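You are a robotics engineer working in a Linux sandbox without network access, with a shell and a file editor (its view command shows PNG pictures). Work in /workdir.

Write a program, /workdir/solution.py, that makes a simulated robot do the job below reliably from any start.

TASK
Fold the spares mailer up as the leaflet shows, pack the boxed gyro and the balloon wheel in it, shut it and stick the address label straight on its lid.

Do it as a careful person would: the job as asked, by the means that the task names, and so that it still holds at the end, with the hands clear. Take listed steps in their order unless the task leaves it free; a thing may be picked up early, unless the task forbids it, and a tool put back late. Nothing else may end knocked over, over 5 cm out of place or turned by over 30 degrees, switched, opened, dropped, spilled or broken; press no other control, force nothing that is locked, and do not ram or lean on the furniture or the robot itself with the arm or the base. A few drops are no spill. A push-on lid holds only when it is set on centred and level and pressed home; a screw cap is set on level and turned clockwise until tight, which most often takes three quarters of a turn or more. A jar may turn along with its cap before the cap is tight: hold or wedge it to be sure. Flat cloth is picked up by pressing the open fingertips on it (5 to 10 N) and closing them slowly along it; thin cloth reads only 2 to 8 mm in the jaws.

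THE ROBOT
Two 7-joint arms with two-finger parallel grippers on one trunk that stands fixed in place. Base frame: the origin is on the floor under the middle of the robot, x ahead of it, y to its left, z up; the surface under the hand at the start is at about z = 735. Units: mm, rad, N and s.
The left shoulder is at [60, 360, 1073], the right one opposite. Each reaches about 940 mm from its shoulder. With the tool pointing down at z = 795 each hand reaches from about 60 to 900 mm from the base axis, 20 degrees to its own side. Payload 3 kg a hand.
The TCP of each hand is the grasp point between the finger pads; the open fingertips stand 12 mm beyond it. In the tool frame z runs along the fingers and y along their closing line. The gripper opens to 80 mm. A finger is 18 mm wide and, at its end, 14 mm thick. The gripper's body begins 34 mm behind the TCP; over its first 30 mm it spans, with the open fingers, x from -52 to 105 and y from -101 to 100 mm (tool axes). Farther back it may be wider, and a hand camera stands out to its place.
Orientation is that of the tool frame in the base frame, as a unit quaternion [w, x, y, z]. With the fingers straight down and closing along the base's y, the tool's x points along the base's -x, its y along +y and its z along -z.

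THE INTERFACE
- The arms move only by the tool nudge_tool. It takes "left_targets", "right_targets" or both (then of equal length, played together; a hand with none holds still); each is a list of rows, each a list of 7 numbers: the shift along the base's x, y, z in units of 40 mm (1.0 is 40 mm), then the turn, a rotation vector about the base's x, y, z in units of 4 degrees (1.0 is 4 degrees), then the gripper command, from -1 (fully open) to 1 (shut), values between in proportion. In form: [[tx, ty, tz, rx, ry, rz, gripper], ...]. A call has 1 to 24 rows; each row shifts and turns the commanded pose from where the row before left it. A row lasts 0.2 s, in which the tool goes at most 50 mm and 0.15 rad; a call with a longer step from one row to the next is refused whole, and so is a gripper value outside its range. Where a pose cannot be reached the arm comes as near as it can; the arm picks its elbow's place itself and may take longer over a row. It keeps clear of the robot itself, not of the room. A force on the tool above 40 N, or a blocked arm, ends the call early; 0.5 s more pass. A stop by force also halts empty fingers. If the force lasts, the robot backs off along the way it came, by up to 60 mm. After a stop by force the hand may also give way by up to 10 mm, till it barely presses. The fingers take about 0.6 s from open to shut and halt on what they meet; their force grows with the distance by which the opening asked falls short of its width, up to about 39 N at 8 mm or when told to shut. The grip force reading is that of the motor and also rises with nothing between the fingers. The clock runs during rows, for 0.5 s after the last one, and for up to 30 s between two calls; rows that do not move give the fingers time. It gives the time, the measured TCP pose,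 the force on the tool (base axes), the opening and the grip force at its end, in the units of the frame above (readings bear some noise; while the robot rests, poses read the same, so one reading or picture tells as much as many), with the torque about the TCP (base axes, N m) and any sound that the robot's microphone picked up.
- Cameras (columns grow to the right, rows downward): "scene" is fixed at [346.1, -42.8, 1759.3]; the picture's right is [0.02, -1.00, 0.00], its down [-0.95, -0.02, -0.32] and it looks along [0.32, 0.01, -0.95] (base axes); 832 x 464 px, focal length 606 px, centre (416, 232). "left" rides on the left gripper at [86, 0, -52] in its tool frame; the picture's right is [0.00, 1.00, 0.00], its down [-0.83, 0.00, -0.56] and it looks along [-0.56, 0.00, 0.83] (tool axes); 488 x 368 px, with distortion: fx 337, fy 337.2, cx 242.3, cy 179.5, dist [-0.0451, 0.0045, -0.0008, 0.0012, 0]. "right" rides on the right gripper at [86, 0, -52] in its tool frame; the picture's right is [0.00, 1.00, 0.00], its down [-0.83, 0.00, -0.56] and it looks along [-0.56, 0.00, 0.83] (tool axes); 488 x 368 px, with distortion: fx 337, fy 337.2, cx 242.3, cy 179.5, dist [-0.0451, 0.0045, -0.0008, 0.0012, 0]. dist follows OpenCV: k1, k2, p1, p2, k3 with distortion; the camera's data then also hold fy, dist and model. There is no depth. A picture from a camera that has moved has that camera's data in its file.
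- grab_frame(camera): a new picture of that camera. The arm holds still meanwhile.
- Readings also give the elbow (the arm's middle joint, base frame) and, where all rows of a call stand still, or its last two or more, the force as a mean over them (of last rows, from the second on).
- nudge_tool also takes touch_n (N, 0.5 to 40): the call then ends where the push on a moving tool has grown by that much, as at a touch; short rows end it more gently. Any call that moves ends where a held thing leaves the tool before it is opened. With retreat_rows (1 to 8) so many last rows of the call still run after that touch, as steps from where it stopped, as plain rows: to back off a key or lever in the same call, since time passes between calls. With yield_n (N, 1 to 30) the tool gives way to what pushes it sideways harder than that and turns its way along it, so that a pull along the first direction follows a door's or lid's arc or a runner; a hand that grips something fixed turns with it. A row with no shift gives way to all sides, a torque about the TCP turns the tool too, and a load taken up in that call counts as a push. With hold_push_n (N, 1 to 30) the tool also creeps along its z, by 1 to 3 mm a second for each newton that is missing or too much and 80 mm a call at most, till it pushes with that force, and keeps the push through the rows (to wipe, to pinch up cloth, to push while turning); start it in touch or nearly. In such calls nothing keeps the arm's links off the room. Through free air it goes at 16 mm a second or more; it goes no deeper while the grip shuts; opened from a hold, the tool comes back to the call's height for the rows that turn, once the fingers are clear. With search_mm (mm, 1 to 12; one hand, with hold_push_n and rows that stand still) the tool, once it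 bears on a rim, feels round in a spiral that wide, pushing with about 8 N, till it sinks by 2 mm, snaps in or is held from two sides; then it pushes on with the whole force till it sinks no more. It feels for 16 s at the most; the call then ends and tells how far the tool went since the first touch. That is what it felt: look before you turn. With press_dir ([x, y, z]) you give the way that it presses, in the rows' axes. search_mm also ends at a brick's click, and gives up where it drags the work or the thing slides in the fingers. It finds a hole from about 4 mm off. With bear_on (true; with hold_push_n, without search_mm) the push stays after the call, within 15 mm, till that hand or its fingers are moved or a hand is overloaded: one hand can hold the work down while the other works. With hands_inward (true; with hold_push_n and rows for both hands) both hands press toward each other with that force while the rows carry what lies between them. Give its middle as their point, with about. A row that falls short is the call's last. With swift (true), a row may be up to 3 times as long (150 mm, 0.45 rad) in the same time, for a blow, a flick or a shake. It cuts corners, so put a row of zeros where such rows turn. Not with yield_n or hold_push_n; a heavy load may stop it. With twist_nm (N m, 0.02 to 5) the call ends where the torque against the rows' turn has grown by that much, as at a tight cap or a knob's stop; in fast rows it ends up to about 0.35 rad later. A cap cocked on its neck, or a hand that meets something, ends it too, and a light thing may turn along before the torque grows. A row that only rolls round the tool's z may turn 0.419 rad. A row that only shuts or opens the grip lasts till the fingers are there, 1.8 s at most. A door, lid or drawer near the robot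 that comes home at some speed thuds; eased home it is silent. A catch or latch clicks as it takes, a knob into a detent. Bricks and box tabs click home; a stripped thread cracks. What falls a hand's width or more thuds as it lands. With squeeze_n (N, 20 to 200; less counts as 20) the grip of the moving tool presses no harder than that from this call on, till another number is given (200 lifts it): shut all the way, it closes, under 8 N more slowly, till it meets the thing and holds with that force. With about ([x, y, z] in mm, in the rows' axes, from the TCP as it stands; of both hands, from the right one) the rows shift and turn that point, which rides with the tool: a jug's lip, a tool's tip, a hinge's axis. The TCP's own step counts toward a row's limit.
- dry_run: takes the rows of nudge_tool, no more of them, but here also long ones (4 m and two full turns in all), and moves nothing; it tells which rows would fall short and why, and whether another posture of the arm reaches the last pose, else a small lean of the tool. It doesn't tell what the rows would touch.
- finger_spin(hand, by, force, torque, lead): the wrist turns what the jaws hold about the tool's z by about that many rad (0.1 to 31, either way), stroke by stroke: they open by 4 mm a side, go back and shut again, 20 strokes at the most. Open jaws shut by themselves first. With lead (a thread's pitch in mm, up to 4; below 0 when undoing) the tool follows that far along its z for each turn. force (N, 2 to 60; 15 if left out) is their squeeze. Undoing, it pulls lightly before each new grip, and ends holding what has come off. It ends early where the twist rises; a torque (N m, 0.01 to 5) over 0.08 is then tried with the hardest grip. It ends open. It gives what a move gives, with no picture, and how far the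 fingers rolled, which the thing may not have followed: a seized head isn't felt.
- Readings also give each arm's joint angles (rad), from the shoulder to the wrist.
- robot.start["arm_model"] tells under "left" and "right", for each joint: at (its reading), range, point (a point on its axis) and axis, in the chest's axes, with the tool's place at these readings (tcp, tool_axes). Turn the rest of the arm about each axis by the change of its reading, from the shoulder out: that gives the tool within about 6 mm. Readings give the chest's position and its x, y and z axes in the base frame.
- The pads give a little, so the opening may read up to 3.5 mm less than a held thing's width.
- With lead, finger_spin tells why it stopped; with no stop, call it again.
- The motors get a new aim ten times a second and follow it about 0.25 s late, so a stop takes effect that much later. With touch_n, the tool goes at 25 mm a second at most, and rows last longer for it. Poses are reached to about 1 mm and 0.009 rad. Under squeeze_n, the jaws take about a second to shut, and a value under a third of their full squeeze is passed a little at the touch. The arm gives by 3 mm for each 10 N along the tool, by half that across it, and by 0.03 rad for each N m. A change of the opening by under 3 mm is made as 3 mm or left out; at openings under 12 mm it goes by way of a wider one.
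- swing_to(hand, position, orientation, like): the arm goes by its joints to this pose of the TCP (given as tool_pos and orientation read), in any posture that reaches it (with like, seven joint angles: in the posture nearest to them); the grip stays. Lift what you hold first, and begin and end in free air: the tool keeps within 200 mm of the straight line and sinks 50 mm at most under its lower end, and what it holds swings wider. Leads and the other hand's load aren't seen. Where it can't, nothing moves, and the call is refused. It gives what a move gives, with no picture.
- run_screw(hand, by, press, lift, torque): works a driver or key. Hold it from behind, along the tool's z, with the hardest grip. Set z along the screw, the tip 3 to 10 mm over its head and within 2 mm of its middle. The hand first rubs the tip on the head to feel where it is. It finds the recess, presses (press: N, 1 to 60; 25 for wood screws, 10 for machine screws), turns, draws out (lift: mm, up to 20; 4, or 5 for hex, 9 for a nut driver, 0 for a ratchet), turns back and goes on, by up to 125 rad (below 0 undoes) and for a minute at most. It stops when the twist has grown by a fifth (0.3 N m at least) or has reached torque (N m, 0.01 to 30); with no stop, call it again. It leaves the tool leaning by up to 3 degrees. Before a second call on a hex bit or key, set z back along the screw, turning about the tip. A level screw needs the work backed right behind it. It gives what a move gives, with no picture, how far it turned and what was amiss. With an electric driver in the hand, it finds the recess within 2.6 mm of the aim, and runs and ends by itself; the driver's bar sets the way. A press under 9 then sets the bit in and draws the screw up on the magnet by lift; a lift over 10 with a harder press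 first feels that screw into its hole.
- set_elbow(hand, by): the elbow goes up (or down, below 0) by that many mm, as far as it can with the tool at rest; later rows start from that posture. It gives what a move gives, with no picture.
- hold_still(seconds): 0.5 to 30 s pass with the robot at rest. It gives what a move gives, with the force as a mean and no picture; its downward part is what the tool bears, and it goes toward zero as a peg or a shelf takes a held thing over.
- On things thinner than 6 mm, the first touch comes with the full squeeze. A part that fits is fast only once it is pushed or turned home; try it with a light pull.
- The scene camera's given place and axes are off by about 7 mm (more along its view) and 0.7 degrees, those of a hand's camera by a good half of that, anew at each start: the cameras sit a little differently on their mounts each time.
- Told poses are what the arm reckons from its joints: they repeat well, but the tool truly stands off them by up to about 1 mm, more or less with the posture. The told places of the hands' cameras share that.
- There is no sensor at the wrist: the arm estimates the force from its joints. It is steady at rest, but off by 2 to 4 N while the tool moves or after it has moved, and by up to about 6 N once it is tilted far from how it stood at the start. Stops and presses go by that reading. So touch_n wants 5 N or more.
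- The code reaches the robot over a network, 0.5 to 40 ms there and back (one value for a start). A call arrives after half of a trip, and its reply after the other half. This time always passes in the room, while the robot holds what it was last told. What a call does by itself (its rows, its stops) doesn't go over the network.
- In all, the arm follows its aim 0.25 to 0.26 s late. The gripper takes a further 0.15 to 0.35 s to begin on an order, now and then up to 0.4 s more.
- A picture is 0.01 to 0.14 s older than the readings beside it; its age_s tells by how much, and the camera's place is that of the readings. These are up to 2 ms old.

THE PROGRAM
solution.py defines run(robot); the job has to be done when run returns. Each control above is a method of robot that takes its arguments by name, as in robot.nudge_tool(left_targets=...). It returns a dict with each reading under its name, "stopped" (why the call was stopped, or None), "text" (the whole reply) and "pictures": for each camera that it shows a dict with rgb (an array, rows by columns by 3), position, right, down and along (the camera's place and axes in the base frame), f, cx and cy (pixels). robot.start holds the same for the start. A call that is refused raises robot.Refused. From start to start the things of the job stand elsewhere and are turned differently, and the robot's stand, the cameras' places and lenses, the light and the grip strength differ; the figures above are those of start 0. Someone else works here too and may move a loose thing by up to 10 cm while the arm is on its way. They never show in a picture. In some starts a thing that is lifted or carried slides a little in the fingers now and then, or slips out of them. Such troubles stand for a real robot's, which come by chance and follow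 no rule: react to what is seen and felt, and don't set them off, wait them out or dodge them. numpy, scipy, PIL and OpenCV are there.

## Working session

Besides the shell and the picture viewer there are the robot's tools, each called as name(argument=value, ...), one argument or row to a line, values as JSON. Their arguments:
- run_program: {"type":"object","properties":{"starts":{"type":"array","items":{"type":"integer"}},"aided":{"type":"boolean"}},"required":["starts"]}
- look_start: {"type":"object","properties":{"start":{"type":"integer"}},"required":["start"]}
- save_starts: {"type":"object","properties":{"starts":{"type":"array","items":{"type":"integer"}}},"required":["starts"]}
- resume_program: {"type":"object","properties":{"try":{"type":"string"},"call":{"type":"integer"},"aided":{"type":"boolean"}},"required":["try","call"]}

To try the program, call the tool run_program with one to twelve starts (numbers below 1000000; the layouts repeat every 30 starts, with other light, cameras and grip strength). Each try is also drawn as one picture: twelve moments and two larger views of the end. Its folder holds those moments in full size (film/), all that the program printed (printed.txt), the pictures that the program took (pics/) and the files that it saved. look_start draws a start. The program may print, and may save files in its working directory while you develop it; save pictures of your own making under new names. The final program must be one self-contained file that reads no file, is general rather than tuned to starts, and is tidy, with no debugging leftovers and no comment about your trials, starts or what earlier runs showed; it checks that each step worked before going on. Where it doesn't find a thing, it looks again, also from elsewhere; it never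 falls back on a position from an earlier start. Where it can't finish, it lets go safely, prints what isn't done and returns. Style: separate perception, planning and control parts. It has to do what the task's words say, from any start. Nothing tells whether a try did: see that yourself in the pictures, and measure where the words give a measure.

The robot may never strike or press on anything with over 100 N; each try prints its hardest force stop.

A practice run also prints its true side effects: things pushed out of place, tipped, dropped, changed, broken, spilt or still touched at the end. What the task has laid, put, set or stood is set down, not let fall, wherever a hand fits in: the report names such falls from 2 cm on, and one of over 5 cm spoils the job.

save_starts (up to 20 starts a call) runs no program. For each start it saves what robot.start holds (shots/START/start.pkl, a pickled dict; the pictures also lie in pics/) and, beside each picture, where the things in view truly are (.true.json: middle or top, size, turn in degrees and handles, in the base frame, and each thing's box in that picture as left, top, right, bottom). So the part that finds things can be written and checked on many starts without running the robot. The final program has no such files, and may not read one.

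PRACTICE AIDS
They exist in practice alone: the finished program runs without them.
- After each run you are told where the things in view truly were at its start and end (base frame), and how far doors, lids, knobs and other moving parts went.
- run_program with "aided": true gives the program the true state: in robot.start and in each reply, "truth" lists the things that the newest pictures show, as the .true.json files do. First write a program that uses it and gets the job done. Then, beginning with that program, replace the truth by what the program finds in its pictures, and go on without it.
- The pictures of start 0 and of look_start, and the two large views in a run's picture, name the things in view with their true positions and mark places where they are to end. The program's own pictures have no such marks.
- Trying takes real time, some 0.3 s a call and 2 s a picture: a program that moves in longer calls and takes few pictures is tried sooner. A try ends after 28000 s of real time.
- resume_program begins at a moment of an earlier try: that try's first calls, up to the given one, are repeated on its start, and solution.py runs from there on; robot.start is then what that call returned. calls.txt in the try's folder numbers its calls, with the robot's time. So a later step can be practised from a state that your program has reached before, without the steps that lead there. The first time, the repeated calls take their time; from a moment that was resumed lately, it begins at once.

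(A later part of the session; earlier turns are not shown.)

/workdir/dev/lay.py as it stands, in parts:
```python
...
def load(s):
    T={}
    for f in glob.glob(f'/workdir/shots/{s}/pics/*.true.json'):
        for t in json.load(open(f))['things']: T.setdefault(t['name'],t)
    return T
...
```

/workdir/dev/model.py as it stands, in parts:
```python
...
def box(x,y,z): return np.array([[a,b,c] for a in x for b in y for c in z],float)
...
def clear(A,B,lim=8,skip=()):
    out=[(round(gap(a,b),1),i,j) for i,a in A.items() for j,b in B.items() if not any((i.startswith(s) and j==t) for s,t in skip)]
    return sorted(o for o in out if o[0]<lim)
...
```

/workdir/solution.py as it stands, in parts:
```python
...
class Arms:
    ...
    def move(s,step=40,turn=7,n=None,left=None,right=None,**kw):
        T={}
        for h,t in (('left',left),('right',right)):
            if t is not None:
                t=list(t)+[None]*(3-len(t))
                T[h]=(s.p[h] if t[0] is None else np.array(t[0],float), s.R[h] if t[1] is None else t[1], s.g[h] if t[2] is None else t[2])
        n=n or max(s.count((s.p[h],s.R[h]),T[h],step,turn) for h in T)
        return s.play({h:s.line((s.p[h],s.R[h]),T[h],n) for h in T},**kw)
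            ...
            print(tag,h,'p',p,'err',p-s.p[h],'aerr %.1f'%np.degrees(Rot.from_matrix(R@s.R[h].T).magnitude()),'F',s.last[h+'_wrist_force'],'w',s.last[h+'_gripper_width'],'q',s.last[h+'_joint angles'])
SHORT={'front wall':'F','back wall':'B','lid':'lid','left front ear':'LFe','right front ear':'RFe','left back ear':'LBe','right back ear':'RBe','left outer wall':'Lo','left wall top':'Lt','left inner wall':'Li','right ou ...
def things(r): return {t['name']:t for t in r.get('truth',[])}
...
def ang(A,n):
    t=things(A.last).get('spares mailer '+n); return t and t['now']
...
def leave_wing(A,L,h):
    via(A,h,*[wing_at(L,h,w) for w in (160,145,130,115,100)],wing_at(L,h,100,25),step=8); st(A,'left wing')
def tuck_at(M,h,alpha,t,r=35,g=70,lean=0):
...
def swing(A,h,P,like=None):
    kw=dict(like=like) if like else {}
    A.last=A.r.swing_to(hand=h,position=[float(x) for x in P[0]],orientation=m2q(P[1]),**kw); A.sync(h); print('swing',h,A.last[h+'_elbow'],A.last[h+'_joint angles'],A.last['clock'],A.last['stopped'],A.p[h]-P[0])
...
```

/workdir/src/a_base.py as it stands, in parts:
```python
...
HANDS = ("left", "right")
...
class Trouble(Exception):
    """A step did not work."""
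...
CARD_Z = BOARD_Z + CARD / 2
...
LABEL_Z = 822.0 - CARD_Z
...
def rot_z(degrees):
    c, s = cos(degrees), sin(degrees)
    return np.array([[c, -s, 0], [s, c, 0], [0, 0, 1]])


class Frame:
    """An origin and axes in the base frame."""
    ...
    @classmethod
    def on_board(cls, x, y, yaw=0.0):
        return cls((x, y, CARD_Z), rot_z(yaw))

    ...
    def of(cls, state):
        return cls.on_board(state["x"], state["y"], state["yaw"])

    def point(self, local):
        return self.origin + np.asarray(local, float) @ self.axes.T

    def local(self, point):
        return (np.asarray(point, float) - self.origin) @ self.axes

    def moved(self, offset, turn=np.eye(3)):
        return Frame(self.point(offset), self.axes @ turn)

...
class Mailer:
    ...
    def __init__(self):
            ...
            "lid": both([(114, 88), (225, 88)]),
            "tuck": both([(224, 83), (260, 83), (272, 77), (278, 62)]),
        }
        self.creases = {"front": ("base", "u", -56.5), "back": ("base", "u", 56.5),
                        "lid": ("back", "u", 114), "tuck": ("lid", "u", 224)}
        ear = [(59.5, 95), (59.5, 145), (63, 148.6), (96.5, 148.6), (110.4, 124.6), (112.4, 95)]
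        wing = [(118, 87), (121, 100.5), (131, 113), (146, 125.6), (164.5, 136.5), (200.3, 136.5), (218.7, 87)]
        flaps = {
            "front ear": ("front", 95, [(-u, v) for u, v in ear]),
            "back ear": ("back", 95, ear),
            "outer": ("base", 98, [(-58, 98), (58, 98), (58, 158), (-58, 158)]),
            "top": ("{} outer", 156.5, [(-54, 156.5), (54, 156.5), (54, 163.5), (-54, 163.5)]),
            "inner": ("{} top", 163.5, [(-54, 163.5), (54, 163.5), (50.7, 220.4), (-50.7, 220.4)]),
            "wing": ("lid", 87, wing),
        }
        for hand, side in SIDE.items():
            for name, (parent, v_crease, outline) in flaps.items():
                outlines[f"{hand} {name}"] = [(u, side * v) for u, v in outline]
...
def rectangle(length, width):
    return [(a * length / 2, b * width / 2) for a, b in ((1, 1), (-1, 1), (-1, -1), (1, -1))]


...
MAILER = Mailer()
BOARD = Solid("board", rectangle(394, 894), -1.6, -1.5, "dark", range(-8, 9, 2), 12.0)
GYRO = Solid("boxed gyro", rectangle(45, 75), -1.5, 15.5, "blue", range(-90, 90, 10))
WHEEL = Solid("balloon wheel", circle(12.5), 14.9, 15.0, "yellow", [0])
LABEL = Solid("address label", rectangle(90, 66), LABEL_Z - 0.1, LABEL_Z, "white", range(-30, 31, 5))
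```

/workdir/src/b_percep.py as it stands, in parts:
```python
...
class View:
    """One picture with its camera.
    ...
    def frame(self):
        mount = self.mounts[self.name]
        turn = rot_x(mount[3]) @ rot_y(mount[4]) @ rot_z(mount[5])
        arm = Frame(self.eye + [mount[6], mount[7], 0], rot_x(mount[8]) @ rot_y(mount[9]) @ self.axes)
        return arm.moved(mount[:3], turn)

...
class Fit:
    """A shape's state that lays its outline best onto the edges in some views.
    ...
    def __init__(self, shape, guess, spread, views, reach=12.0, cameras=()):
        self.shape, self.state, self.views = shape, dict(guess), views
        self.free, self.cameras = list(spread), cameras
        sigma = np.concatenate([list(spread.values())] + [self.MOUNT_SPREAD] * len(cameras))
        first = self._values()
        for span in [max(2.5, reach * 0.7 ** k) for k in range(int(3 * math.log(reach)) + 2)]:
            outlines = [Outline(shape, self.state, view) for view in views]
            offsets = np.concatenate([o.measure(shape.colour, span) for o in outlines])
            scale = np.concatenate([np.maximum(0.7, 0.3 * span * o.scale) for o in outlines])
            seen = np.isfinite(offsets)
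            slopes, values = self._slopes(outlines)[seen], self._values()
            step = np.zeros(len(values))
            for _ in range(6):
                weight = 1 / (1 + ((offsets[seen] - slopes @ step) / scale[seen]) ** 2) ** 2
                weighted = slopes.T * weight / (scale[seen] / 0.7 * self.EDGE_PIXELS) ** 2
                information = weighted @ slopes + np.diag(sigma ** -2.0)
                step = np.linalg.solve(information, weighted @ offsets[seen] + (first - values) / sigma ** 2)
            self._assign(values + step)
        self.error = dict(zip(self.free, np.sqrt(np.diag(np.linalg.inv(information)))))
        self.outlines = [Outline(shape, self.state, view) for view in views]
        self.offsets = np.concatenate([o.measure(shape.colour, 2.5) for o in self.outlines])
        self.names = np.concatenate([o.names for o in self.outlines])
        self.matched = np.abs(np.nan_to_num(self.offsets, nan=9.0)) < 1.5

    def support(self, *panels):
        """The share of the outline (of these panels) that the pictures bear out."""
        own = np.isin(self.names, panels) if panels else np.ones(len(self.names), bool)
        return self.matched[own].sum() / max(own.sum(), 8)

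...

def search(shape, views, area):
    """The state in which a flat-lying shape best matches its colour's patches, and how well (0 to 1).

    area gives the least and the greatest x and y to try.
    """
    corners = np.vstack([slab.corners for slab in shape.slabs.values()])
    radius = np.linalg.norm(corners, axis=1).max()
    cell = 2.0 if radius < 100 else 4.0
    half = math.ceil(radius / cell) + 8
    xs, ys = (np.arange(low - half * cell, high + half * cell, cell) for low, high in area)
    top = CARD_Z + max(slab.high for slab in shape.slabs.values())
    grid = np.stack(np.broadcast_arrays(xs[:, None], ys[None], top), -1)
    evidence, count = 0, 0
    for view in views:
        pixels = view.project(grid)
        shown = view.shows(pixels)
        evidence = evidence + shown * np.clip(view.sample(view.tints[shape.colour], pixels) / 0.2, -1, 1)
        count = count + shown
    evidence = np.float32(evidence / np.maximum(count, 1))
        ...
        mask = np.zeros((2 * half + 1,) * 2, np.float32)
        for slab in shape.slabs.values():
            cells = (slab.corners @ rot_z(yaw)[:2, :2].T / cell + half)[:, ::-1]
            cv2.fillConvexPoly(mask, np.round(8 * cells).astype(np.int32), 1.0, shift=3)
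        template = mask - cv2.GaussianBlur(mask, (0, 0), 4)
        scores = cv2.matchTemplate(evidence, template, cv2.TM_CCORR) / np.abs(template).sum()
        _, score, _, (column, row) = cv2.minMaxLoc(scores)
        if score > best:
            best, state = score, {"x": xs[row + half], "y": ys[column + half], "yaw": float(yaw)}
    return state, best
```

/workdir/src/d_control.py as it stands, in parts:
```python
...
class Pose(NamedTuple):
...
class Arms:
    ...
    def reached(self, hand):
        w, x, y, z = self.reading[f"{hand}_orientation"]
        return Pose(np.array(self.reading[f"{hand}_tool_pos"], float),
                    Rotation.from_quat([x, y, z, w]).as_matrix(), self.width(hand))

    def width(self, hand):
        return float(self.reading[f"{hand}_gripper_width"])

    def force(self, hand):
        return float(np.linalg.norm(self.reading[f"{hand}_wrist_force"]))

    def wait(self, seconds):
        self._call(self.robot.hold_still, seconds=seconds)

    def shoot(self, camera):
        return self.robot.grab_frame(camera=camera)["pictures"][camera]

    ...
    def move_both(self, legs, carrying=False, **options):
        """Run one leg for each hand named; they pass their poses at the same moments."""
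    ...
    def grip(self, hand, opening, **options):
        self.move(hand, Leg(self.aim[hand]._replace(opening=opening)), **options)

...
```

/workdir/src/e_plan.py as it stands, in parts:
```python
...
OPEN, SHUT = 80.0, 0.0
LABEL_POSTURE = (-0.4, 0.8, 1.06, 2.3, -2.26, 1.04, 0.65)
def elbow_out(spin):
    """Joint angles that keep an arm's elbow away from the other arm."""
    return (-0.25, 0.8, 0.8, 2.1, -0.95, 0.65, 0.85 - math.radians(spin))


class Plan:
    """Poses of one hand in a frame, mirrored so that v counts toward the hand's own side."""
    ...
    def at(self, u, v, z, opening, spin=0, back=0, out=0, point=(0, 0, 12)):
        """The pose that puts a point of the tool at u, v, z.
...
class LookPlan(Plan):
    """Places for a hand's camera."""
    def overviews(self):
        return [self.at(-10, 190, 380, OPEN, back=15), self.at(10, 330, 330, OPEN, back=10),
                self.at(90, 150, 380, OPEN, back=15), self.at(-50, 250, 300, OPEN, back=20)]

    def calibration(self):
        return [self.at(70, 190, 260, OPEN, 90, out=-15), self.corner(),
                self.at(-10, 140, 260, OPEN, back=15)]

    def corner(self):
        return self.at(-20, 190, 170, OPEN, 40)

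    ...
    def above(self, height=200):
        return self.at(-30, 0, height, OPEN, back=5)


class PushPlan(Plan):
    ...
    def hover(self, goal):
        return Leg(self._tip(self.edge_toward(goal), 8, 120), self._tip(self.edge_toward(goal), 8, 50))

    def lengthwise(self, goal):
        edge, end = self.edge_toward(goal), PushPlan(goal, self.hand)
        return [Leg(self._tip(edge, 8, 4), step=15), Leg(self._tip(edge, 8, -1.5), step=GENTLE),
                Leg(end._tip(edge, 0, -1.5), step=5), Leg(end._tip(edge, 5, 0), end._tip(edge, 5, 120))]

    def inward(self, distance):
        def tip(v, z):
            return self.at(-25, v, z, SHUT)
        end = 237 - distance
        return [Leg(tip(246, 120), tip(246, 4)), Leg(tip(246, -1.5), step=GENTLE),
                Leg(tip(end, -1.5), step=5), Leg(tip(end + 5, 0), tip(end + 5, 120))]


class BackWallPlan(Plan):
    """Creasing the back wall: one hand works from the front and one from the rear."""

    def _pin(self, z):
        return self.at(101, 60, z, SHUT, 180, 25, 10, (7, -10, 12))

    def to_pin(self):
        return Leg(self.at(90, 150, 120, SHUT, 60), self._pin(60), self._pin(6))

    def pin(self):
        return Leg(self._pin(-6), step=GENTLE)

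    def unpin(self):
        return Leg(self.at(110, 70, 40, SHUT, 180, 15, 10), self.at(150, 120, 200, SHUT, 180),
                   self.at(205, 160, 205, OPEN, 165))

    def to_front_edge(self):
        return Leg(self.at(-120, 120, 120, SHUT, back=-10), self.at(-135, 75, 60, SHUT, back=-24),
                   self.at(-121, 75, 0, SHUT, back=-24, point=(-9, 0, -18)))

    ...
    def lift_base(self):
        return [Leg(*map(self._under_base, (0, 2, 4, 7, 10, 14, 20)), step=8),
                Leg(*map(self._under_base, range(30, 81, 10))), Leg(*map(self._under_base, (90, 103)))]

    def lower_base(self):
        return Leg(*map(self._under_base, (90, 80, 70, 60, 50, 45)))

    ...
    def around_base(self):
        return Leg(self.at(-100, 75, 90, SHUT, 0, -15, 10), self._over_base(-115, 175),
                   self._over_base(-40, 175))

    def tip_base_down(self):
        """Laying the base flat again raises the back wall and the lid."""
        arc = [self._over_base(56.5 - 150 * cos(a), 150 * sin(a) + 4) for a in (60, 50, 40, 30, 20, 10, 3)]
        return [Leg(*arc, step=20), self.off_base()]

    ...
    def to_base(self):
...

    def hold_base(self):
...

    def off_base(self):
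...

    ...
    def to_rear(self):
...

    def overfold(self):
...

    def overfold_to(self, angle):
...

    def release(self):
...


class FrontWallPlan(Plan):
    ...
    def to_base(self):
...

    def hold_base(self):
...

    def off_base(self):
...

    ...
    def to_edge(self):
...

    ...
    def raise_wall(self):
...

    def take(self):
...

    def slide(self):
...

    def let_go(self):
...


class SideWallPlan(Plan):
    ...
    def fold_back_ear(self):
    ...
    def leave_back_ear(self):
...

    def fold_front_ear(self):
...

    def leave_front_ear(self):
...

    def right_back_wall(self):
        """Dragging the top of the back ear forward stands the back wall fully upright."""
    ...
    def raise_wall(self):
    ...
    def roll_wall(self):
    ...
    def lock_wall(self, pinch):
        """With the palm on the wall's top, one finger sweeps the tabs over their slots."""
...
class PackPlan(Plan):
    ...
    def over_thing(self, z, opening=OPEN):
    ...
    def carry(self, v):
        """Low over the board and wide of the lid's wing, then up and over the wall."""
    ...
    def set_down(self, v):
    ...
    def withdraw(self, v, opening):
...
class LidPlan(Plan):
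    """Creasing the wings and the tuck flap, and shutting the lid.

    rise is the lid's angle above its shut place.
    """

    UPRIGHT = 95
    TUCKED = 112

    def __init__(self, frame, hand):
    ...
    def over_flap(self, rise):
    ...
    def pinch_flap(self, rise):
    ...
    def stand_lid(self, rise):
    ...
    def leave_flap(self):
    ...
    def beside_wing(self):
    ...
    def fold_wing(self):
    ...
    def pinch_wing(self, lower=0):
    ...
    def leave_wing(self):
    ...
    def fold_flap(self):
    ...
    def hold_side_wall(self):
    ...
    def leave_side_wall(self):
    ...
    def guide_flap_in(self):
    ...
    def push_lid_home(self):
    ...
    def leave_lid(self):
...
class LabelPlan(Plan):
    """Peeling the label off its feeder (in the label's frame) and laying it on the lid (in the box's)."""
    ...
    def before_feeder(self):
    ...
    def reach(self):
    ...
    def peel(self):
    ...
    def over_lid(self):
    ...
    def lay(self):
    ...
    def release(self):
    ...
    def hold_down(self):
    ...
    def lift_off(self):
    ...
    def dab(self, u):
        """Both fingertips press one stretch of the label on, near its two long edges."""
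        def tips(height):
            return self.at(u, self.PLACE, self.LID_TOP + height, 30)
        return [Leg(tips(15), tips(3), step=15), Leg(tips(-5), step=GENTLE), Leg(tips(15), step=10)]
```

```bash
cd /workdir; python3 - <<'E'
s=open('src/e_plan.py').read()
s=s.replace("return self.at(u, self.PLACE, self.LID_TOP + height, 30)","return self.at(u, -self.side * self.PLACE, self.LID_TOP + height, 30)")
open('src/e_plan.py','w').write(s)
s=open('src/a_base.py').read()
s=s.replace('''    def on_board(cls, x, y, yaw=0.0):
        return cls((x, y, CARD_Z), rot_z(yaw))''','''    def on_board(cls, x, y, yaw=0.0, z=0.0):
        return cls((x, y, CARD_Z + z), rot_z(yaw))''').replace('state["y"], state["yaw"])','state["y"], state["yaw"], state.get("z", 0.0))')
s=s.replace('''    def point(self, local):
        return self.origin''','''    def state(self):
        return {"x": self.origin[0], "y": self.origin[1],
                "yaw": math.degrees(math.atan2(self.axes[1, 0], self.axes[0, 0]))}

    def point(self, local):
        return self.origin''')
s=s.replace('rectangle(90, 66), LABEL_Z - 0.1, LABEL_Z, "white"','rectangle(90, 66), -0.1, 0.0, "white"')
open('src/a_base.py','w').write(s)
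s=open('src/b_percep.py').read()
s=s.replace("def search(shape, views, area):","def search(shape, views, area, z=0.0):").replace("area gives the least and the greatest x and y to try.","area gives the least and the greatest x and y to try; z is how far above the board it lies.")
s=s.replace("top = CARD_Z + max(","top = CARD_Z + z + max(").replace('"yaw": float(yaw)}','"z": z, "yaw": float(yaw)}')
s+='''

def find(shape, views, area, z=0.0):
    """The state of a thing that lies somewhere in the area, or None if the views don't show it."""
    state, score = search(shape, views, area, z)
    if score < (0.25 if shape in (MAILER, BOARD) else 0.45):
        return None
    fit = Fit(shape, state, {"x": 20, "y": 20, "yaw": 5 if len(shape.turns) > 1 else 0.1}, views, 8)
    return fit.state if fit.support() > 0.45 else None


def around(state, radius):
    return [(state[axis] - radius, state[axis] + radius) for axis in "xy"]
'''
open('src/b_percep.py','w').write(s)
E
cat > src/f_job.py <<'E'


# ----------------------------------------------------------------------- job

WORK_AREA = ((430, 900), (-650, 650))
STATION_FROM_BOARD = -118


class Job:
    """The steps of the job, each with the look or the feel that shows it has worked."""

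    def __init__(self, robot):
        self.arms = Arms(robot)
        self.mounts = {camera: np.zeros(len(Fit.MOUNT_SPREAD)) for camera in HANDS}
        self.box = {}
        self.places = {}
        self.station = None

    def steps(self):
        return [
            ("finding the things", self.survey),
            ("placing the blank", self.place_blank),
            ("raising the back wall", self.raise_back_wall),
            ("creasing the back wall", self.crease_back_wall),
            ("raising the front wall", self.raise_front_wall),
            ("folding the right ears", lambda: self.fold_ears("right")),
            ("locking the right wall", lambda: self.lock_side_wall("right")),
            ("changing hands", self.change_hands),
            ("folding the left ears", lambda: self.fold_ears("left")),
            ("locking the left wall", lambda: self.lock_side_wall("left")),
            ("letting go of the tray", self.leave_tray),
            ("packing the gyro", lambda: self.pack(GYRO, -36, 45)),
            ("packing the wheel", lambda: self.pack(WHEEL, 36, 52)),
            ("creasing the wings", self.crease_wings),
            ("shutting the lid", self.shut_lid),
            ("peeling the label", self.peel_label),
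            ("sticking the label on", self.stick_label),
        ]

    # looking

    def plan(self, kind, hand, *more):
        return kind(Frame.of(self.box), hand, *more)

    def look(self, *hands):
        self.arms.wait(0.5)
        return [View(hand, self.arms.shoot(hand), self.mounts) for hand in hands]

    def look_from(self, poses):
        self.arms.move_both({hand: Leg(pose) for hand, pose in poses.items()})
        return self.look(*poses)

    def look_around(self, hands, *places):
        """Views of the mailer from some of a LookPlan's places."""
        return [view for place in places
                for view in self.look_from({hand: place(self.plan(LookPlan, hand)) for hand in hands})]

    def track(self, views, loose=(), reach=12):
        """Bring the mailer's state up to date; loose gives the creases whose angles are in doubt."""
        fit = Fit(MAILER, self.box, {"x": 8, "y": 8, "yaw": 3, **dict(loose)}, views, reach)
        if fit.support() < 0.25:
            raise Trouble("the mailer is not where or how it should be")
        self.box = fit.state
        return fit

    def turn_elbow_out(self, hand, spin):
        self.arms.swing(hand, self.arms.aim[hand], elbow_out(spin))

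    # the flat blank

    def survey(self):
        front = Frame.on_board(565, 0)
        views = []
        for poses in zip(*(LookPlan(front, hand).overviews() for hand in HANDS)):
            views += self.look_from(dict(zip(HANDS, poses)))
            blank, score = search(MAILER, views, WORK_AREA)
            if score > 0.3:
                break
        else:
            raise Trouble("the mailer was not found")
        self.box = blank
        for poses in zip(*(self.plan(LookPlan, hand).calibration() for hand in HANDS)):
            views += self.look_from(dict(zip(HANDS, poses)))
        fit = Fit(MAILER, blank, {"x": 20, "y": 20, "yaw": 5}, views, 20, HANDS)
        board = find(BOARD, views, around(blank, 200))
        if fit.support() < 0.5 or board is None:
            raise Trouble("the mailer and its board could not be made out")
        self.box, self.station = fit.state, Frame.of(board).moved((STATION_FROM_BOARD, 0, 0))

    def place_blank(self):
        """Push the blank until its front wall overhangs the board, where a finger gets under it."""
        for _ in range(4):
            u, v, _ = self.station.local(Frame.of(self.box).origin)
            if v < -50:
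                self.arms.move("right", *self.plan(PushPlan, "right").inward(-15 - v))
            elif -10 < u < 6 and abs(self.box["yaw"] - self.station.state()["yaw"]) < 3:
                return
            else:
                goal = self.station.moved((0, v, 0))
                plans = {hand: self.plan(PushPlan, hand) for hand in HANDS}
                self.arms.move_both({hand: plans[hand].hover(goal) for hand in HANDS})
                for legs in zip(*(plans[hand].lengthwise(goal) for hand in HANDS)):
                    self.arms.move_both(dict(zip(HANDS, legs)))
            views = self.look_around(HANDS, LookPlan.corner)
            self.box = search(MAILER, views, around(self.box, 130))[0]
            self.track(views)
        raise Trouble("the blank would not slide into place")

    def raise_back_wall(self):
        arms = self.arms
        front, rear = self.plan(BackWallPlan, "left"), self.plan(BackWallPlan, "right")
        arms.move_both({"left": front.to_front_edge(), "right": rear.to_pin()})
        arms.move("right", rear.pin())
        arms.move("left", *front.lift_base())
        arms.wait(5)
        arms.move("left", front.lower_base())
        arms.move_both({"left": front.around_base(), "right": rear.unpin()})
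        arms.move("left", *front.tip_base_down())
        self.box["back"] = 48
        self.track(self.look(*HANDS), {"back": 8, "lid": 3}, 20)

    def crease_back_wall(self):
        """Card springs back, so the wall is folded far over to come to rest upright."""
        arms = self.arms
        front, rear = self.plan(BackWallPlan, "left"), self.plan(BackWallPlan, "right")
        arms.move_both({"left": front.to_base(), "right": rear.to_rear()})
        arms.move("left", front.hold_base())
        arms.move("right", *rear.overfold())
        for angle in (165, 170):
            if arms.force("right") < 30:
                arms.move("right", rear.overfold_to(angle))
                arms.wait(1)
        arms.wait(9)
        arms.move("right", *rear.release())
        arms.move("left", front.off_base())
        self.box.update({"back": 89, "lid": -23, "left back ear": -30, "right back ear": -25})
        self.track(self.look(*HANDS), {"back": 5, "lid": 10, "left back ear": 10, "right back ear": 10})

    # the tray

    def raise_front_wall(self):
        arms = self.arms
        holder, lifter = self.plan(FrontWallPlan, "right"), self.plan(FrontWallPlan, "left")
        self.turn_elbow_out("left", 40)
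        arms.move_both({"left": lifter.to_edge(), "right": holder.to_base()})
        arms.move("right", holder.hold_base())
        arms.move("left", *lifter.raise_wall())
        if not 0.5 < arms.width("left") < 6:
            raise Trouble("the front wall is not between the fingers")
        arms.move("right", holder.off_base())
        self.box["front"] = 90
        self.slide_box("left", 0)

    def slide_box(self, holder, v):
        """The hand that holds the front wall slides the box to v at the station and presses it down."""
        self.box.update(self.station.moved((0, v, 0)).state())
        self.arms.move(holder, *self.plan(FrontWallPlan, holder).slide())

    def fold_ears(self, hand):
        self.track(self.look_around([hand], LookPlan.corner, LookPlan.beside), {"lid": 5, "back": 2})
        plan = self.plan(SideWallPlan, hand)
        self.arms.move(hand, *plan.fold_back_ear())
        self.arms.wait(6)
        self.arms.move(hand, *plan.leave_back_ear(), *plan.fold_front_ear())
        self.arms.wait(6)
        self.arms.move(hand, *plan.leave_front_ear(), *plan.right_back_wall())
        self.box.update({f"{hand} front ear": 93, f"{hand} back ear": 93, "back": 90})

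    def lock_side_wall(self, hand):
        arms = self.arms
        self.track(self.look_around([hand], LookPlan.corner), reach=6)
        plan = self.plan(SideWallPlan, hand)
        arms.move(hand, *plan.raise_wall(), *plan.roll_wall())
        arms.move(hand, *plan.lock_wall(arms.reached(hand)))
        self.box.update({f"{hand} {panel}": 90 for panel in ("front ear", "back ear", "outer", "top", "inner")})
        self.track(self.look_around([hand], LookPlan.corner), reach=6)

    def change_hands(self):
        self.turn_elbow_out("right", 40)
        self.arms.move("right", *self.plan(FrontWallPlan, "right").take())
        if not 0.5 < self.arms.width("right") < 6:
            raise Trouble("the front wall is not between the fingers")
        self.arms.move("left", *self.plan(FrontWallPlan, "left").let_go())
        self.turn_elbow_out("left", 90)
        self.slide_box("right", -32)

    def leave_tray(self):
        self.slide_box("right", 5)
        self.arms.move("right", *self.plan(FrontWallPlan, "right").let_go())
        self.track(self.look_around(HANDS, LookPlan.beside, LookPlan.corner), {"lid": 5})

    # the contents

    def locate(self, shape, hand, z=0.0):
        """Look for a thing on one side of the board, from one place after another."""
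        views = []
        for pose in LookPlan(self.station, hand).side_views():
            views += self.look_from({hand: pose})
            state = find(shape, views, WORK_AREA, z)
            if state is not None:
                return state
        raise Trouble(f"the {shape.name} was not found")

    def pack(self, shape, v, width):
        arms, hand = self.arms, "left"
        state = self.locate(shape, hand)
        spin = (110 - state["yaw"]) % 180 - 20 if shape is GYRO else 0
        plan = self.plan(PackPlan, hand, state, spin)
        arms.move(hand, Leg(plan.over_thing(150), plan.over_thing(45)))
        state = find(shape, self.look(hand), around(state, 30)) or state
        plan = self.plan(PackPlan, hand, state, spin)
        arms.move(hand, Leg(plan.over_thing(25), plan.over_thing(4), step=12))
        arms.grip(hand, SHUT, squeeze_n=25)
        arms.wait(0.5)
        if abs(arms.width(hand) - width) > 6:
            raise Trouble(f"the {shape.name} is not between the fingers")
        arms.move(hand, plan.carry(v), plan.set_down(v), carrying=True)
        arms.grip(hand, width + 9, squeeze_n=200)
        arms.move(hand, plan.withdraw(v, width + 9))

    # the lid

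    def crease_wings(self):
        arms = self.arms
        self.track(self.look_around(HANDS, LookPlan.beside), {"lid": 5})
        left, right = self.plan(LidPlan, "left"), self.plan(LidPlan, "right")
        rise = 180 - self.box["back"] - self.box["lid"]
        arms.move_both({"left": left.beside_wing(), "right": right.over_flap(rise)})
        arms.move("right", *right.pinch_flap(rise), right.stand_lid(rise))
        arms.move("left", *left.fold_wing(), Leg(left.pinch_wing()))
        loosen, leave = right.leave_flap()
        arms.move("right", loosen)
        arms.move("left", Leg(left.pinch_wing(lower=6), step=GENTLE))
        arms.move("right", leave, Leg(right.beside_wing().poses[-1]), *right.fold_wing(), Leg(right.pinch_wing()))
        arms.wait(5)
        arms.move("right", *right.leave_wing(), *right.fold_flap())
        arms.move("left", *left.leave_wing())
        self.box.update({"lid": -4, "tuck": 107, "left wing": 103, "right wing": 103})

    def shut_lid(self):
        arms = self.arms
        self.track(self.look_around(["left"], LookPlan.beside, LookPlan.corner), {"lid": 3})
        left, right = self.plan(LidPlan, "left"), self.plan(LidPlan, "right")
        arms.move("left", *left.hold_side_wall())
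        arms.move("right", *right.guide_flap_in(), *right.push_lid_home())
        arms.wait(2)
        arms.move("right", right.leave_lid())
        arms.move("left", left.leave_side_wall())
        self.box.update({"lid": 91, "tuck": 88})
        self.track(self.look_around(HANDS, LookPlan.beside, LookPlan.corner))

    # the label

    def peel_label(self):
        arms, hand = self.arms, "right"
        state = self.locate(LABEL, hand, LABEL_Z)
        feeder = Frame.on_board(state["x"], state["y"], state["yaw"])
        views = self.look_from({hand: LookPlan(feeder, hand).above()})
        views += self.look_from({hand: Plan(feeder, hand).at(-20, 20, 220, 40, 90)})
        state = find(LABEL, views, around(state, 30), LABEL_Z)
        plan = LabelPlan(Frame.on_board(state["x"], state["y"], state["yaw"]), hand)
        arms.move(hand, Leg(plan.at(-90, 60, 220, 40, 90, -10)))
        arms.swing(hand, plan.before_feeder(), LABEL_POSTURE)
        arms.move(hand, *plan.reach())
        self.look(hand)
        arms.grip(hand, SHUT)
        arms.move(hand, *plan.peel(), carrying=True)

    def stick_label(self):
        arms = self.arms
        left, right = self.plan(LabelPlan, "left"), self.plan(LabelPlan, "right")
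        arms.move("right", right.over_lid(), carrying=True)
        self.look(*HANDS)
        arms.move("right", *right.lay())
        arms.move("left", *left.hold_down())
        arms.move("right", *right.release())
        arms.move("left", left.lift_off())
        arms.move("right", Leg(right.at(-90, 220, 200, OPEN, 90, -30)))
        self.look_around(["left"], LookPlan.above)
        for u in (34, 11, -11, -34):
            arms.move("left", *left.dab(u))
        self.look_around(["left"], LookPlan.above, LookPlan.corner)

    def give_up(self):
        pass


def run(robot):
    job = Job(robot)
    steps = job.steps()
    for index, (name, step) in enumerate(steps):
        try:
            step()
        except Trouble as trouble:
            job.give_up()
            print(f"Stopped while {name}: {trouble}.")
            print("Not done:", ", ".join(name for name, _ in steps[index:]))
            return
    print("The mailer is packed, shut and labelled.")
E
python3 - <<'E'
s=open('/workdir/src/e_plan.py').read()
s=s.replace('''    def corner(self):''','''    def side_views(self):
        return [self.at(60, 320, 280, OPEN, back=10), self.at(130, 380, 330, OPEN, back=10),
                self.at(0, 250, 380, OPEN, back=15), self.at(60, 330, 300, OPEN, 90)]

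    def corner(self):''')
open('/workdir/src/e_plan.py','w').write(s)
E
cat > dev/hooks.py <<'E'


# ---- dev hooks (practice only)
import pickle,base64,sys,traceback,time
np.set_printoptions(precision=1,suppress=True,linewidth=200)
_SH={'front wall':'F','back wall':'B','lid':'lid','left front ear':'LFe','right front ear':'RFe','left back ear':'LBe','right back ear':'RBe','left outer wall':'Lo','left wall top':'Lt','left inner wall':'Li','right outer wall':'Ro','right wall top':'Rt','right inner wall':'Ri','left lid wing':'Lw','right lid wing':'Rw','tuck flap':'T'}
_D=dict(n=0,T={},log=[],pics=[],fits=[],states={},ang={})
def _log(*a): _D['log'].append(' '.join(str(x) for x in a))
def _where():
    f=sys._getframe(2); out=[]
    while f:
        if isinstance(f.f_locals.get('self'),Job) and f.f_code.co_name!='<lambda>' and f.f_code.co_name[0] not in '<_': out.append('%s:%d'%(f.f_code.co_name,f.f_lineno-f.f_code.co_firstlineno))
        f=f.f_back
    return out[-1] if out else '-'
def _truth(r):
    for t in r.get('truth',[]): _D['T'][t['name']]=t
    return {t['name']:t for t in r.get('truth',[])}
class _Robot:
    def __init__(s,r): s.r=r; s.start=r.start; s.Refused=r.Refused; _truth(r.start)
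    def __getattr__(s,n):
        def f(**k):
            r=getattr(s.r,n)(**k); _D['n']+=1; T=_truth(r)
            if n=='grab_frame': r['pictures'][k['camera']]['n']=_D['n']; return r
            if 'clock' not in r: return r
            m=T.get('spares mailer'); ang={_SH.get(x[14:],x[14:]):t['now'] for x,t in sorted(T.items()) if 'now' in t}
            ch=' '.join('%s=%.0f'%(a,v) for a,v in ang.items() if abs(v-_D['ang'].get(a,0))>1.5)
            for a,v in ang.items():
                if abs(v-_D['ang'].get(a,0))>1.5: _D['ang'][a]=v
            it=' '.join('%s%s'%(x[-5:],[int(c) for c in T[x]['centre']]+[int(T[x]['yaw']+90),T[x]['tilt']]) for x in ('boxed gyro','balloon wheel','address label') if x in T and _D.get(x)!=(T[x]['centre'],T[x]['yaw']) and not _D.update({x:(T[x]['centre'],T[x]['yaw'])}))
            hs=[h for h in HANDS if h+'_targets' in k or k.get('hand')==h]
            _log('%d t%.0f %s %s'%(_D['n'],r['clock'],_where(),''.join(h[0] for h in hs) or 'w'),('%d,%d,%d y%g t%g'%(*m['centre'],m['yaw']+90,m['tilt'])) if m else '-',ch,it,'|',
                 ' '.join('%s%s w%.0f'%(h[0],str(np.round(r[h+'_wrist_force']).astype(int).tolist()).replace(' ',''),r[h+'_gripper_width']) for h in HANDS),r.get('sound') or '',('STOP '+r['stopped'][:110]) if r['stopped'] else '')
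            if n=='swing_to': _log('   q',r[k['hand']+'_joint angles'])
            _D['last']=r
            return r
        return f
_vi=View.__init__
def _vinit(s,name,shot,mounts): _vi(s,name,shot,mounts); s.n=shot.get('n',0)
View.__init__=_vinit
_fi=Fit.__init__
def _finit(s,shape,guess,spread,views,reach=12.0,cameras=()):
    _fi(s,shape,guess,spread,views,reach,cameras)
    t=_D['T'].get({'mailer':'spares mailer'}.get(getattr(shape,'name',''),getattr(shape,'name','')))
    err=np.array([s.state['x']-t['centre'][0],s.state['y']-t['centre'][1],(s.state['yaw']-t['yaw'])%180-90]) if t and 'x' in s.state else None
    _log('   FIT',getattr(shape,'name',''),[v.n for v in views],'err',err,'sup %.2f n%d'%(s.support(),len(s.names)),' '.join('%s=%.1f(%.1f)'%(k,s.state[k],s.error[k]) for k in spread))
    _D['fits'].append(dict(n=_D['n'],shape=getattr(shape,'name',''),guess=dict(guess),spread=dict(spread),views=[(v.n,v.name) for v in views],reach=reach,state=dict(s.state),mounts={k:v.copy() for k,v in views[0].mounts.items()},truth=dict(_D['T'])))
Fit.__init__=_finit
_steps=Job.steps
def _devsteps(job):
    out=[]; names=[n for n,_ in _steps(job)]
    first=names.index(_RESUME['step']) if _RESUME else 0
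    if _RESUME:
        job.__dict__.update({k:(Frame(*v) if k=='station' and v else v) for k,v in _RESUME['job'].items()}); job.arms.aim={h:Pose(*p) for h,p in _RESUME['aim'].items()}
        _D['n']=_RESUME['n']; job.arms.reading=dict(job.arms.reading)
    for name,step in _steps(job)[first:]:
        def go(name=name,step=step):
            if name==_STOP: raise Trouble('dev stop')
            _log('==',name,'after call',_D['n'])
            _D['states'][name]=pickle.dumps(dict(step=name,n=_D['n'],aim={h:tuple(p) for h,p in job.arms.aim.items()},job={k:((v.origin,v.axes) if k=='station' and v else v) for k,v in job.__dict__.items() if k!='arms'}))
            step()
        out.append((name,go))
    return out
Job.steps=_devsteps
_run=run
def run(robot):
    try: _run(_Robot(robot))
    except Exception: _log(traceback.format_exc()); print(traceback.format_exc()[-400:])
    r=_D.get('last')
    if r: _log('END',_D['ang'],[(r[h+'_elbow'],r[h+'_joint angles']) for h in HANDS])
    open('log.txt','w').write('\n'.join(_D['log'])+'\n'); pickle.dump(dict(fits=_D['fits'],states=_D['states']),open('dev.pkl','wb'))
E
cat > build.py <<'E'
# usage: build.py final | dev [stop step] | resume RUNDIR step [stop step]
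import sys,glob,pickle,base64
a=sys.argv[1:]; s=''.join(open(f).read() for f in sorted(glob.glob('/workdir/src/*.py')))
if a[0]!='final':
    s+=open('/workdir/dev/hooks.py').read(); stop=None; res='None'
    if a[0]=='resume':
        d=glob.glob('/workdir/runs/'+a[1]+'/**/dev.pkl',recursive=True)[0]; S=pickle.load(open(d,'rb'))['states']; k=[n for n in S if a[2] in n][0]
        res='pickle.loads(base64.b64decode(%r))'%base64.b64encode(S[k]); print('resume',k,'call',pickle.loads(S[k])['n']); stop=a[3] if len(a)>3 else None
    elif len(a)>1: stop=a[1]
    s+='_STOP=%r\n_RESUME=%s\n'%(stop,res)
compile(s,'solution.py','exec'); open('/workdir/solution.py','w').write(s)
E
python3 build.py dev; python3 -m pyflakes solution.py 2>&1 | head
```

```text
python3.13: No module named pyflakes
```

```bash
cd /workdir; cat > dev/mock.py <<'E'
import sys,glob,pickle
sys.path.insert(0,'/workdir/dev')
import model as md, lay
exec(compile(''.join(open(f).read() for f in sorted(glob.glob('/workdir/src/*.py'))),'src','exec'))
np.set_printoptions(precision=1,suppress=True,linewidth=200)
S=int(sys.argv[1]); T=lay.load(S); start=pickle.load(open(f'/workdir/shots/{S}/start.pkl','rb'))
tr=lambda n:dict(x=T[n]['centre'][0],y=T[n]['centre'][1],yaw=T[n]['yaw']+90)
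lab=tr('address label'); board=dict(x=lab['x']-3,y=lab['y']+345,yaw=0)
class R:
    class Refused(Exception): pass
    def __init__(s): s.start=start; s.r=dict(start); s.r['stopped']=None; s.t=0; s.k=0; s.P={h:Arms(s).aim[h] for h in HANDS}; s.seen=set()
    def put(s,h,P):
        s.P[h]=P; x,y,z,w=Rotation.from_matrix(P.axes).as_quat(); s.r.update({h+'_tool_pos':P.position,h+'_orientation':[w,x,y,z],h+'_gripper_width':max(P.opening,3) if not s.w else s.w})
    w=0
    def check(s):
        H={h:md.hand(P.position,P.axes,P.opening) for h,P in s.P.items()}
        c=md.clear(H['left'],H['right'],6)
        room={'feeder':md.box((lab['x']-21,lab['x']+97),(lab['y']-60,lab['y']+60),(747,822)),'label':md.box((lab['x']-45,lab['x']+45),(lab['y']-33,lab['y']+33),(821,822))}
        c+=md.clear(H['right'],room,6)
        f=sys._getframe(); 
        while f and not (isinstance(f.f_locals.get('self'),Job) and f.f_code.co_name in cur): f=f.f_back
        if c and f and (f.f_lineno,c[0][1:]) not in s.seen: s.seen.add((f.f_lineno,c[0][1:])); print('   near',f.f_code.co_name,f.f_lineno-f.f_code.co_firstlineno,c[:2])
    def nudge_tool(s,left_targets=None,right_targets=None,**k):
        n=len(left_targets or right_targets); assert n<=24; s.t+=.2*n+.5; s.k+=1
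        for i in range(n):
            for h,rows in (('left',left_targets),('right',right_targets)):
                if rows:
                    r=np.array(rows[i]); assert np.linalg.norm(r[:3])*40<=50 and np.radians(np.linalg.norm(r[3:6])*4)<=.15,r
                    P=s.P[h]; s.put(h,Pose(P.position+40*r[:3],Rotation.from_rotvec(np.radians(4*r[3:6])).as_matrix()@P.axes,40-40*r[6]))
            if CHECK and (i%3==0 or i==n-1): s.check()
        return dict(s.r)
    def hold_still(s,seconds): s.t+=seconds; s.k+=1; return dict(s.r)
    def swing_to(s,hand,position,orientation,like):
        w,x,y,z=orientation; s.put(hand,Pose(np.array(position),Rotation.from_quat([x,y,z,w]).as_matrix(),s.P[hand].opening)); s.t+=3; return dict(s.r)
CHECK=len(sys.argv)>2
cur=[n for n in dir(Job) if n[0]!='_' and n not in('look','look_from','look_around')]
robot=R(); job=Job(robot); truth={MAILER:tr('spares mailer'),BOARD:board,GYRO:tr('boxed gyro'),WHEEL:tr('balloon wheel'),LABEL:lab}
pics=[0]
def View(*a): pics[0]+=1
Arms.shoot=lambda *a:None
def search(shape,views,area,z=0):
    if job.station: v=job.station.local(Frame.of(job.box).origin)[1]; return job.station.moved((0,v if v>-50 else -15,0)).state(),1
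    return truth[shape],1
def find(shape,views,area,z=0):
    robot.w={GYRO:45,WHEEL:52}.get(shape,0); return truth[shape]
class Fit:
    def __init__(s,shape,guess,spread,*a,**k): s.state=dict(guess); s.error={k:1 for k in spread}
    def support(s,*a): return 1
for name,step in job.steps():
    try: step()
    except Trouble as e: print('TROUBLE',e)
    print(name,'t=%.0f calls %d pics %d'%(robot.t,robot.k,pics[0]))
E
cd dev; time python3 mock.py 22 c
```

```text
finding the things t=10 calls 8 pics 8
   near place_blank 13 [(1.2, 'block', 'feeder')]
placing the blank t=25 calls 15 pics 10
raising the back wall t=53 calls 27 pics 12
   near crease_back_wall 4 [(-12.9, 'body', 'feeder')]
   near crease_back_wall 5 [(-12.9, 'body', 'feeder')]
   near crease_back_wall 6 [(-15.5, 'body', 'feeder')]
   near crease_back_wall 12 [(-4.4, 'body', 'feeder')]
creasing the back wall t=89 calls 42 pics 14
raising the front wall t=110 calls 51 pics 14
folding the right ears t=156 calls 72 pics 16
locking the right wall t=192 calls 90 pics 18
changing hands t=206 calls 96 pics 18
folding the left ears t=253 calls 117 pics 20
locking the left wall t=288 calls 135 pics 22
letting go of the tray t=298 calls 143 pics 26
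packing the gyro t=315 calls 154 pics 28
packing the wheel t=329 calls 165 pics 30
creasing the wings t=374 calls 191 pics 32
shutting the lid t=408 calls 215 pics 38
   near peel_label 10 [(1.5, 'tip+', 'label')]
   near peel_label 12 [(-2.9, 'tip+', 'label')]
   near peel_label 13 [(-2.0, 'tip+', 'label')]
peeling the label t=428 calls 228 pics 42
sticking the label on t=481 calls 259 pics 47
real	0m1.880s
user	0m1.915s
sys	0m0.084s
```

```bash
cd /workdir; python3 - <<'E'
s=open('src/e_plan.py').read()
a=s.index("    def inward(self, distance):"); b=s.index("class BackWallPlan")
s=s[:a]+'''    def inward(self, distance, station):
        """Push on the side wall's end or, if the hand would come near the feeder there, on the front ear."""
        near = max(station.local(self.frame.point((u, self.side * v, 0)))[0] for u, v in ((0, 345), (27, 260)))
        u, touch = (-25, 237) if near < 74 else (-80, 162)

        def tip(v, z):
            return self.at(u, touch + v, z, SHUT)
        return [Leg(tip(9, 120), tip(9, 4)), Leg(tip(9, -1.5), step=GENTLE),
                Leg(tip(-distance, -1.5), step=5), Leg(tip(5 - distance, 0), tip(5 - distance, 120))]


'''+s[b:]
open('src/e_plan.py','w').write(s)
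s=open('src/f_job.py').read()
s=s.replace('''        for _ in range(4):
            u, v, _ = self.station.local(Frame.of(self.box).origin)
            if v < -50:
                self.arms.move("right", *self.plan(PushPlan, "right").inward(-15 - v))
            elif -10 < u < 6 and abs(self.box["yaw"] - self.station.state()["yaw"]) < 3:
                return
''','''        for _ in range(6):
            u, v, _ = self.station.local(Frame.of(self.box).origin)
            square = -10 < u < 6 and abs(self.box["yaw"] - self.station.state()["yaw"]) < 3
            if square and v > -6:
                return
            if square or v < -30:
                self.arms.move("right", *self.plan(PushPlan, "right").inward(8 - v, self.station))
''')
open('src/f_job.py','w').write(s)
E
cd dev; sed -i 's/v if v>-50 else -15/max(v,0)/' mock.py; python3 mock.py 22 c | grep near; python3 mock.py 1 c | grep near; cd ..; python3 build.py dev
```

```text
   near peel_label 10 [(1.5, 'tip+', 'label')]
   near peel_label 12 [(-2.9, 'tip+', 'label')]
   near peel_label 13 [(-2.0, 'tip+', 'label')]
   near peel_label 10 [(1.5, 'tip+', 'label')]
   near peel_label 12 [(-2.9, 'tip+', 'label')]
   near peel_label 13 [(-2.0, 'tip+', 'label')]
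```

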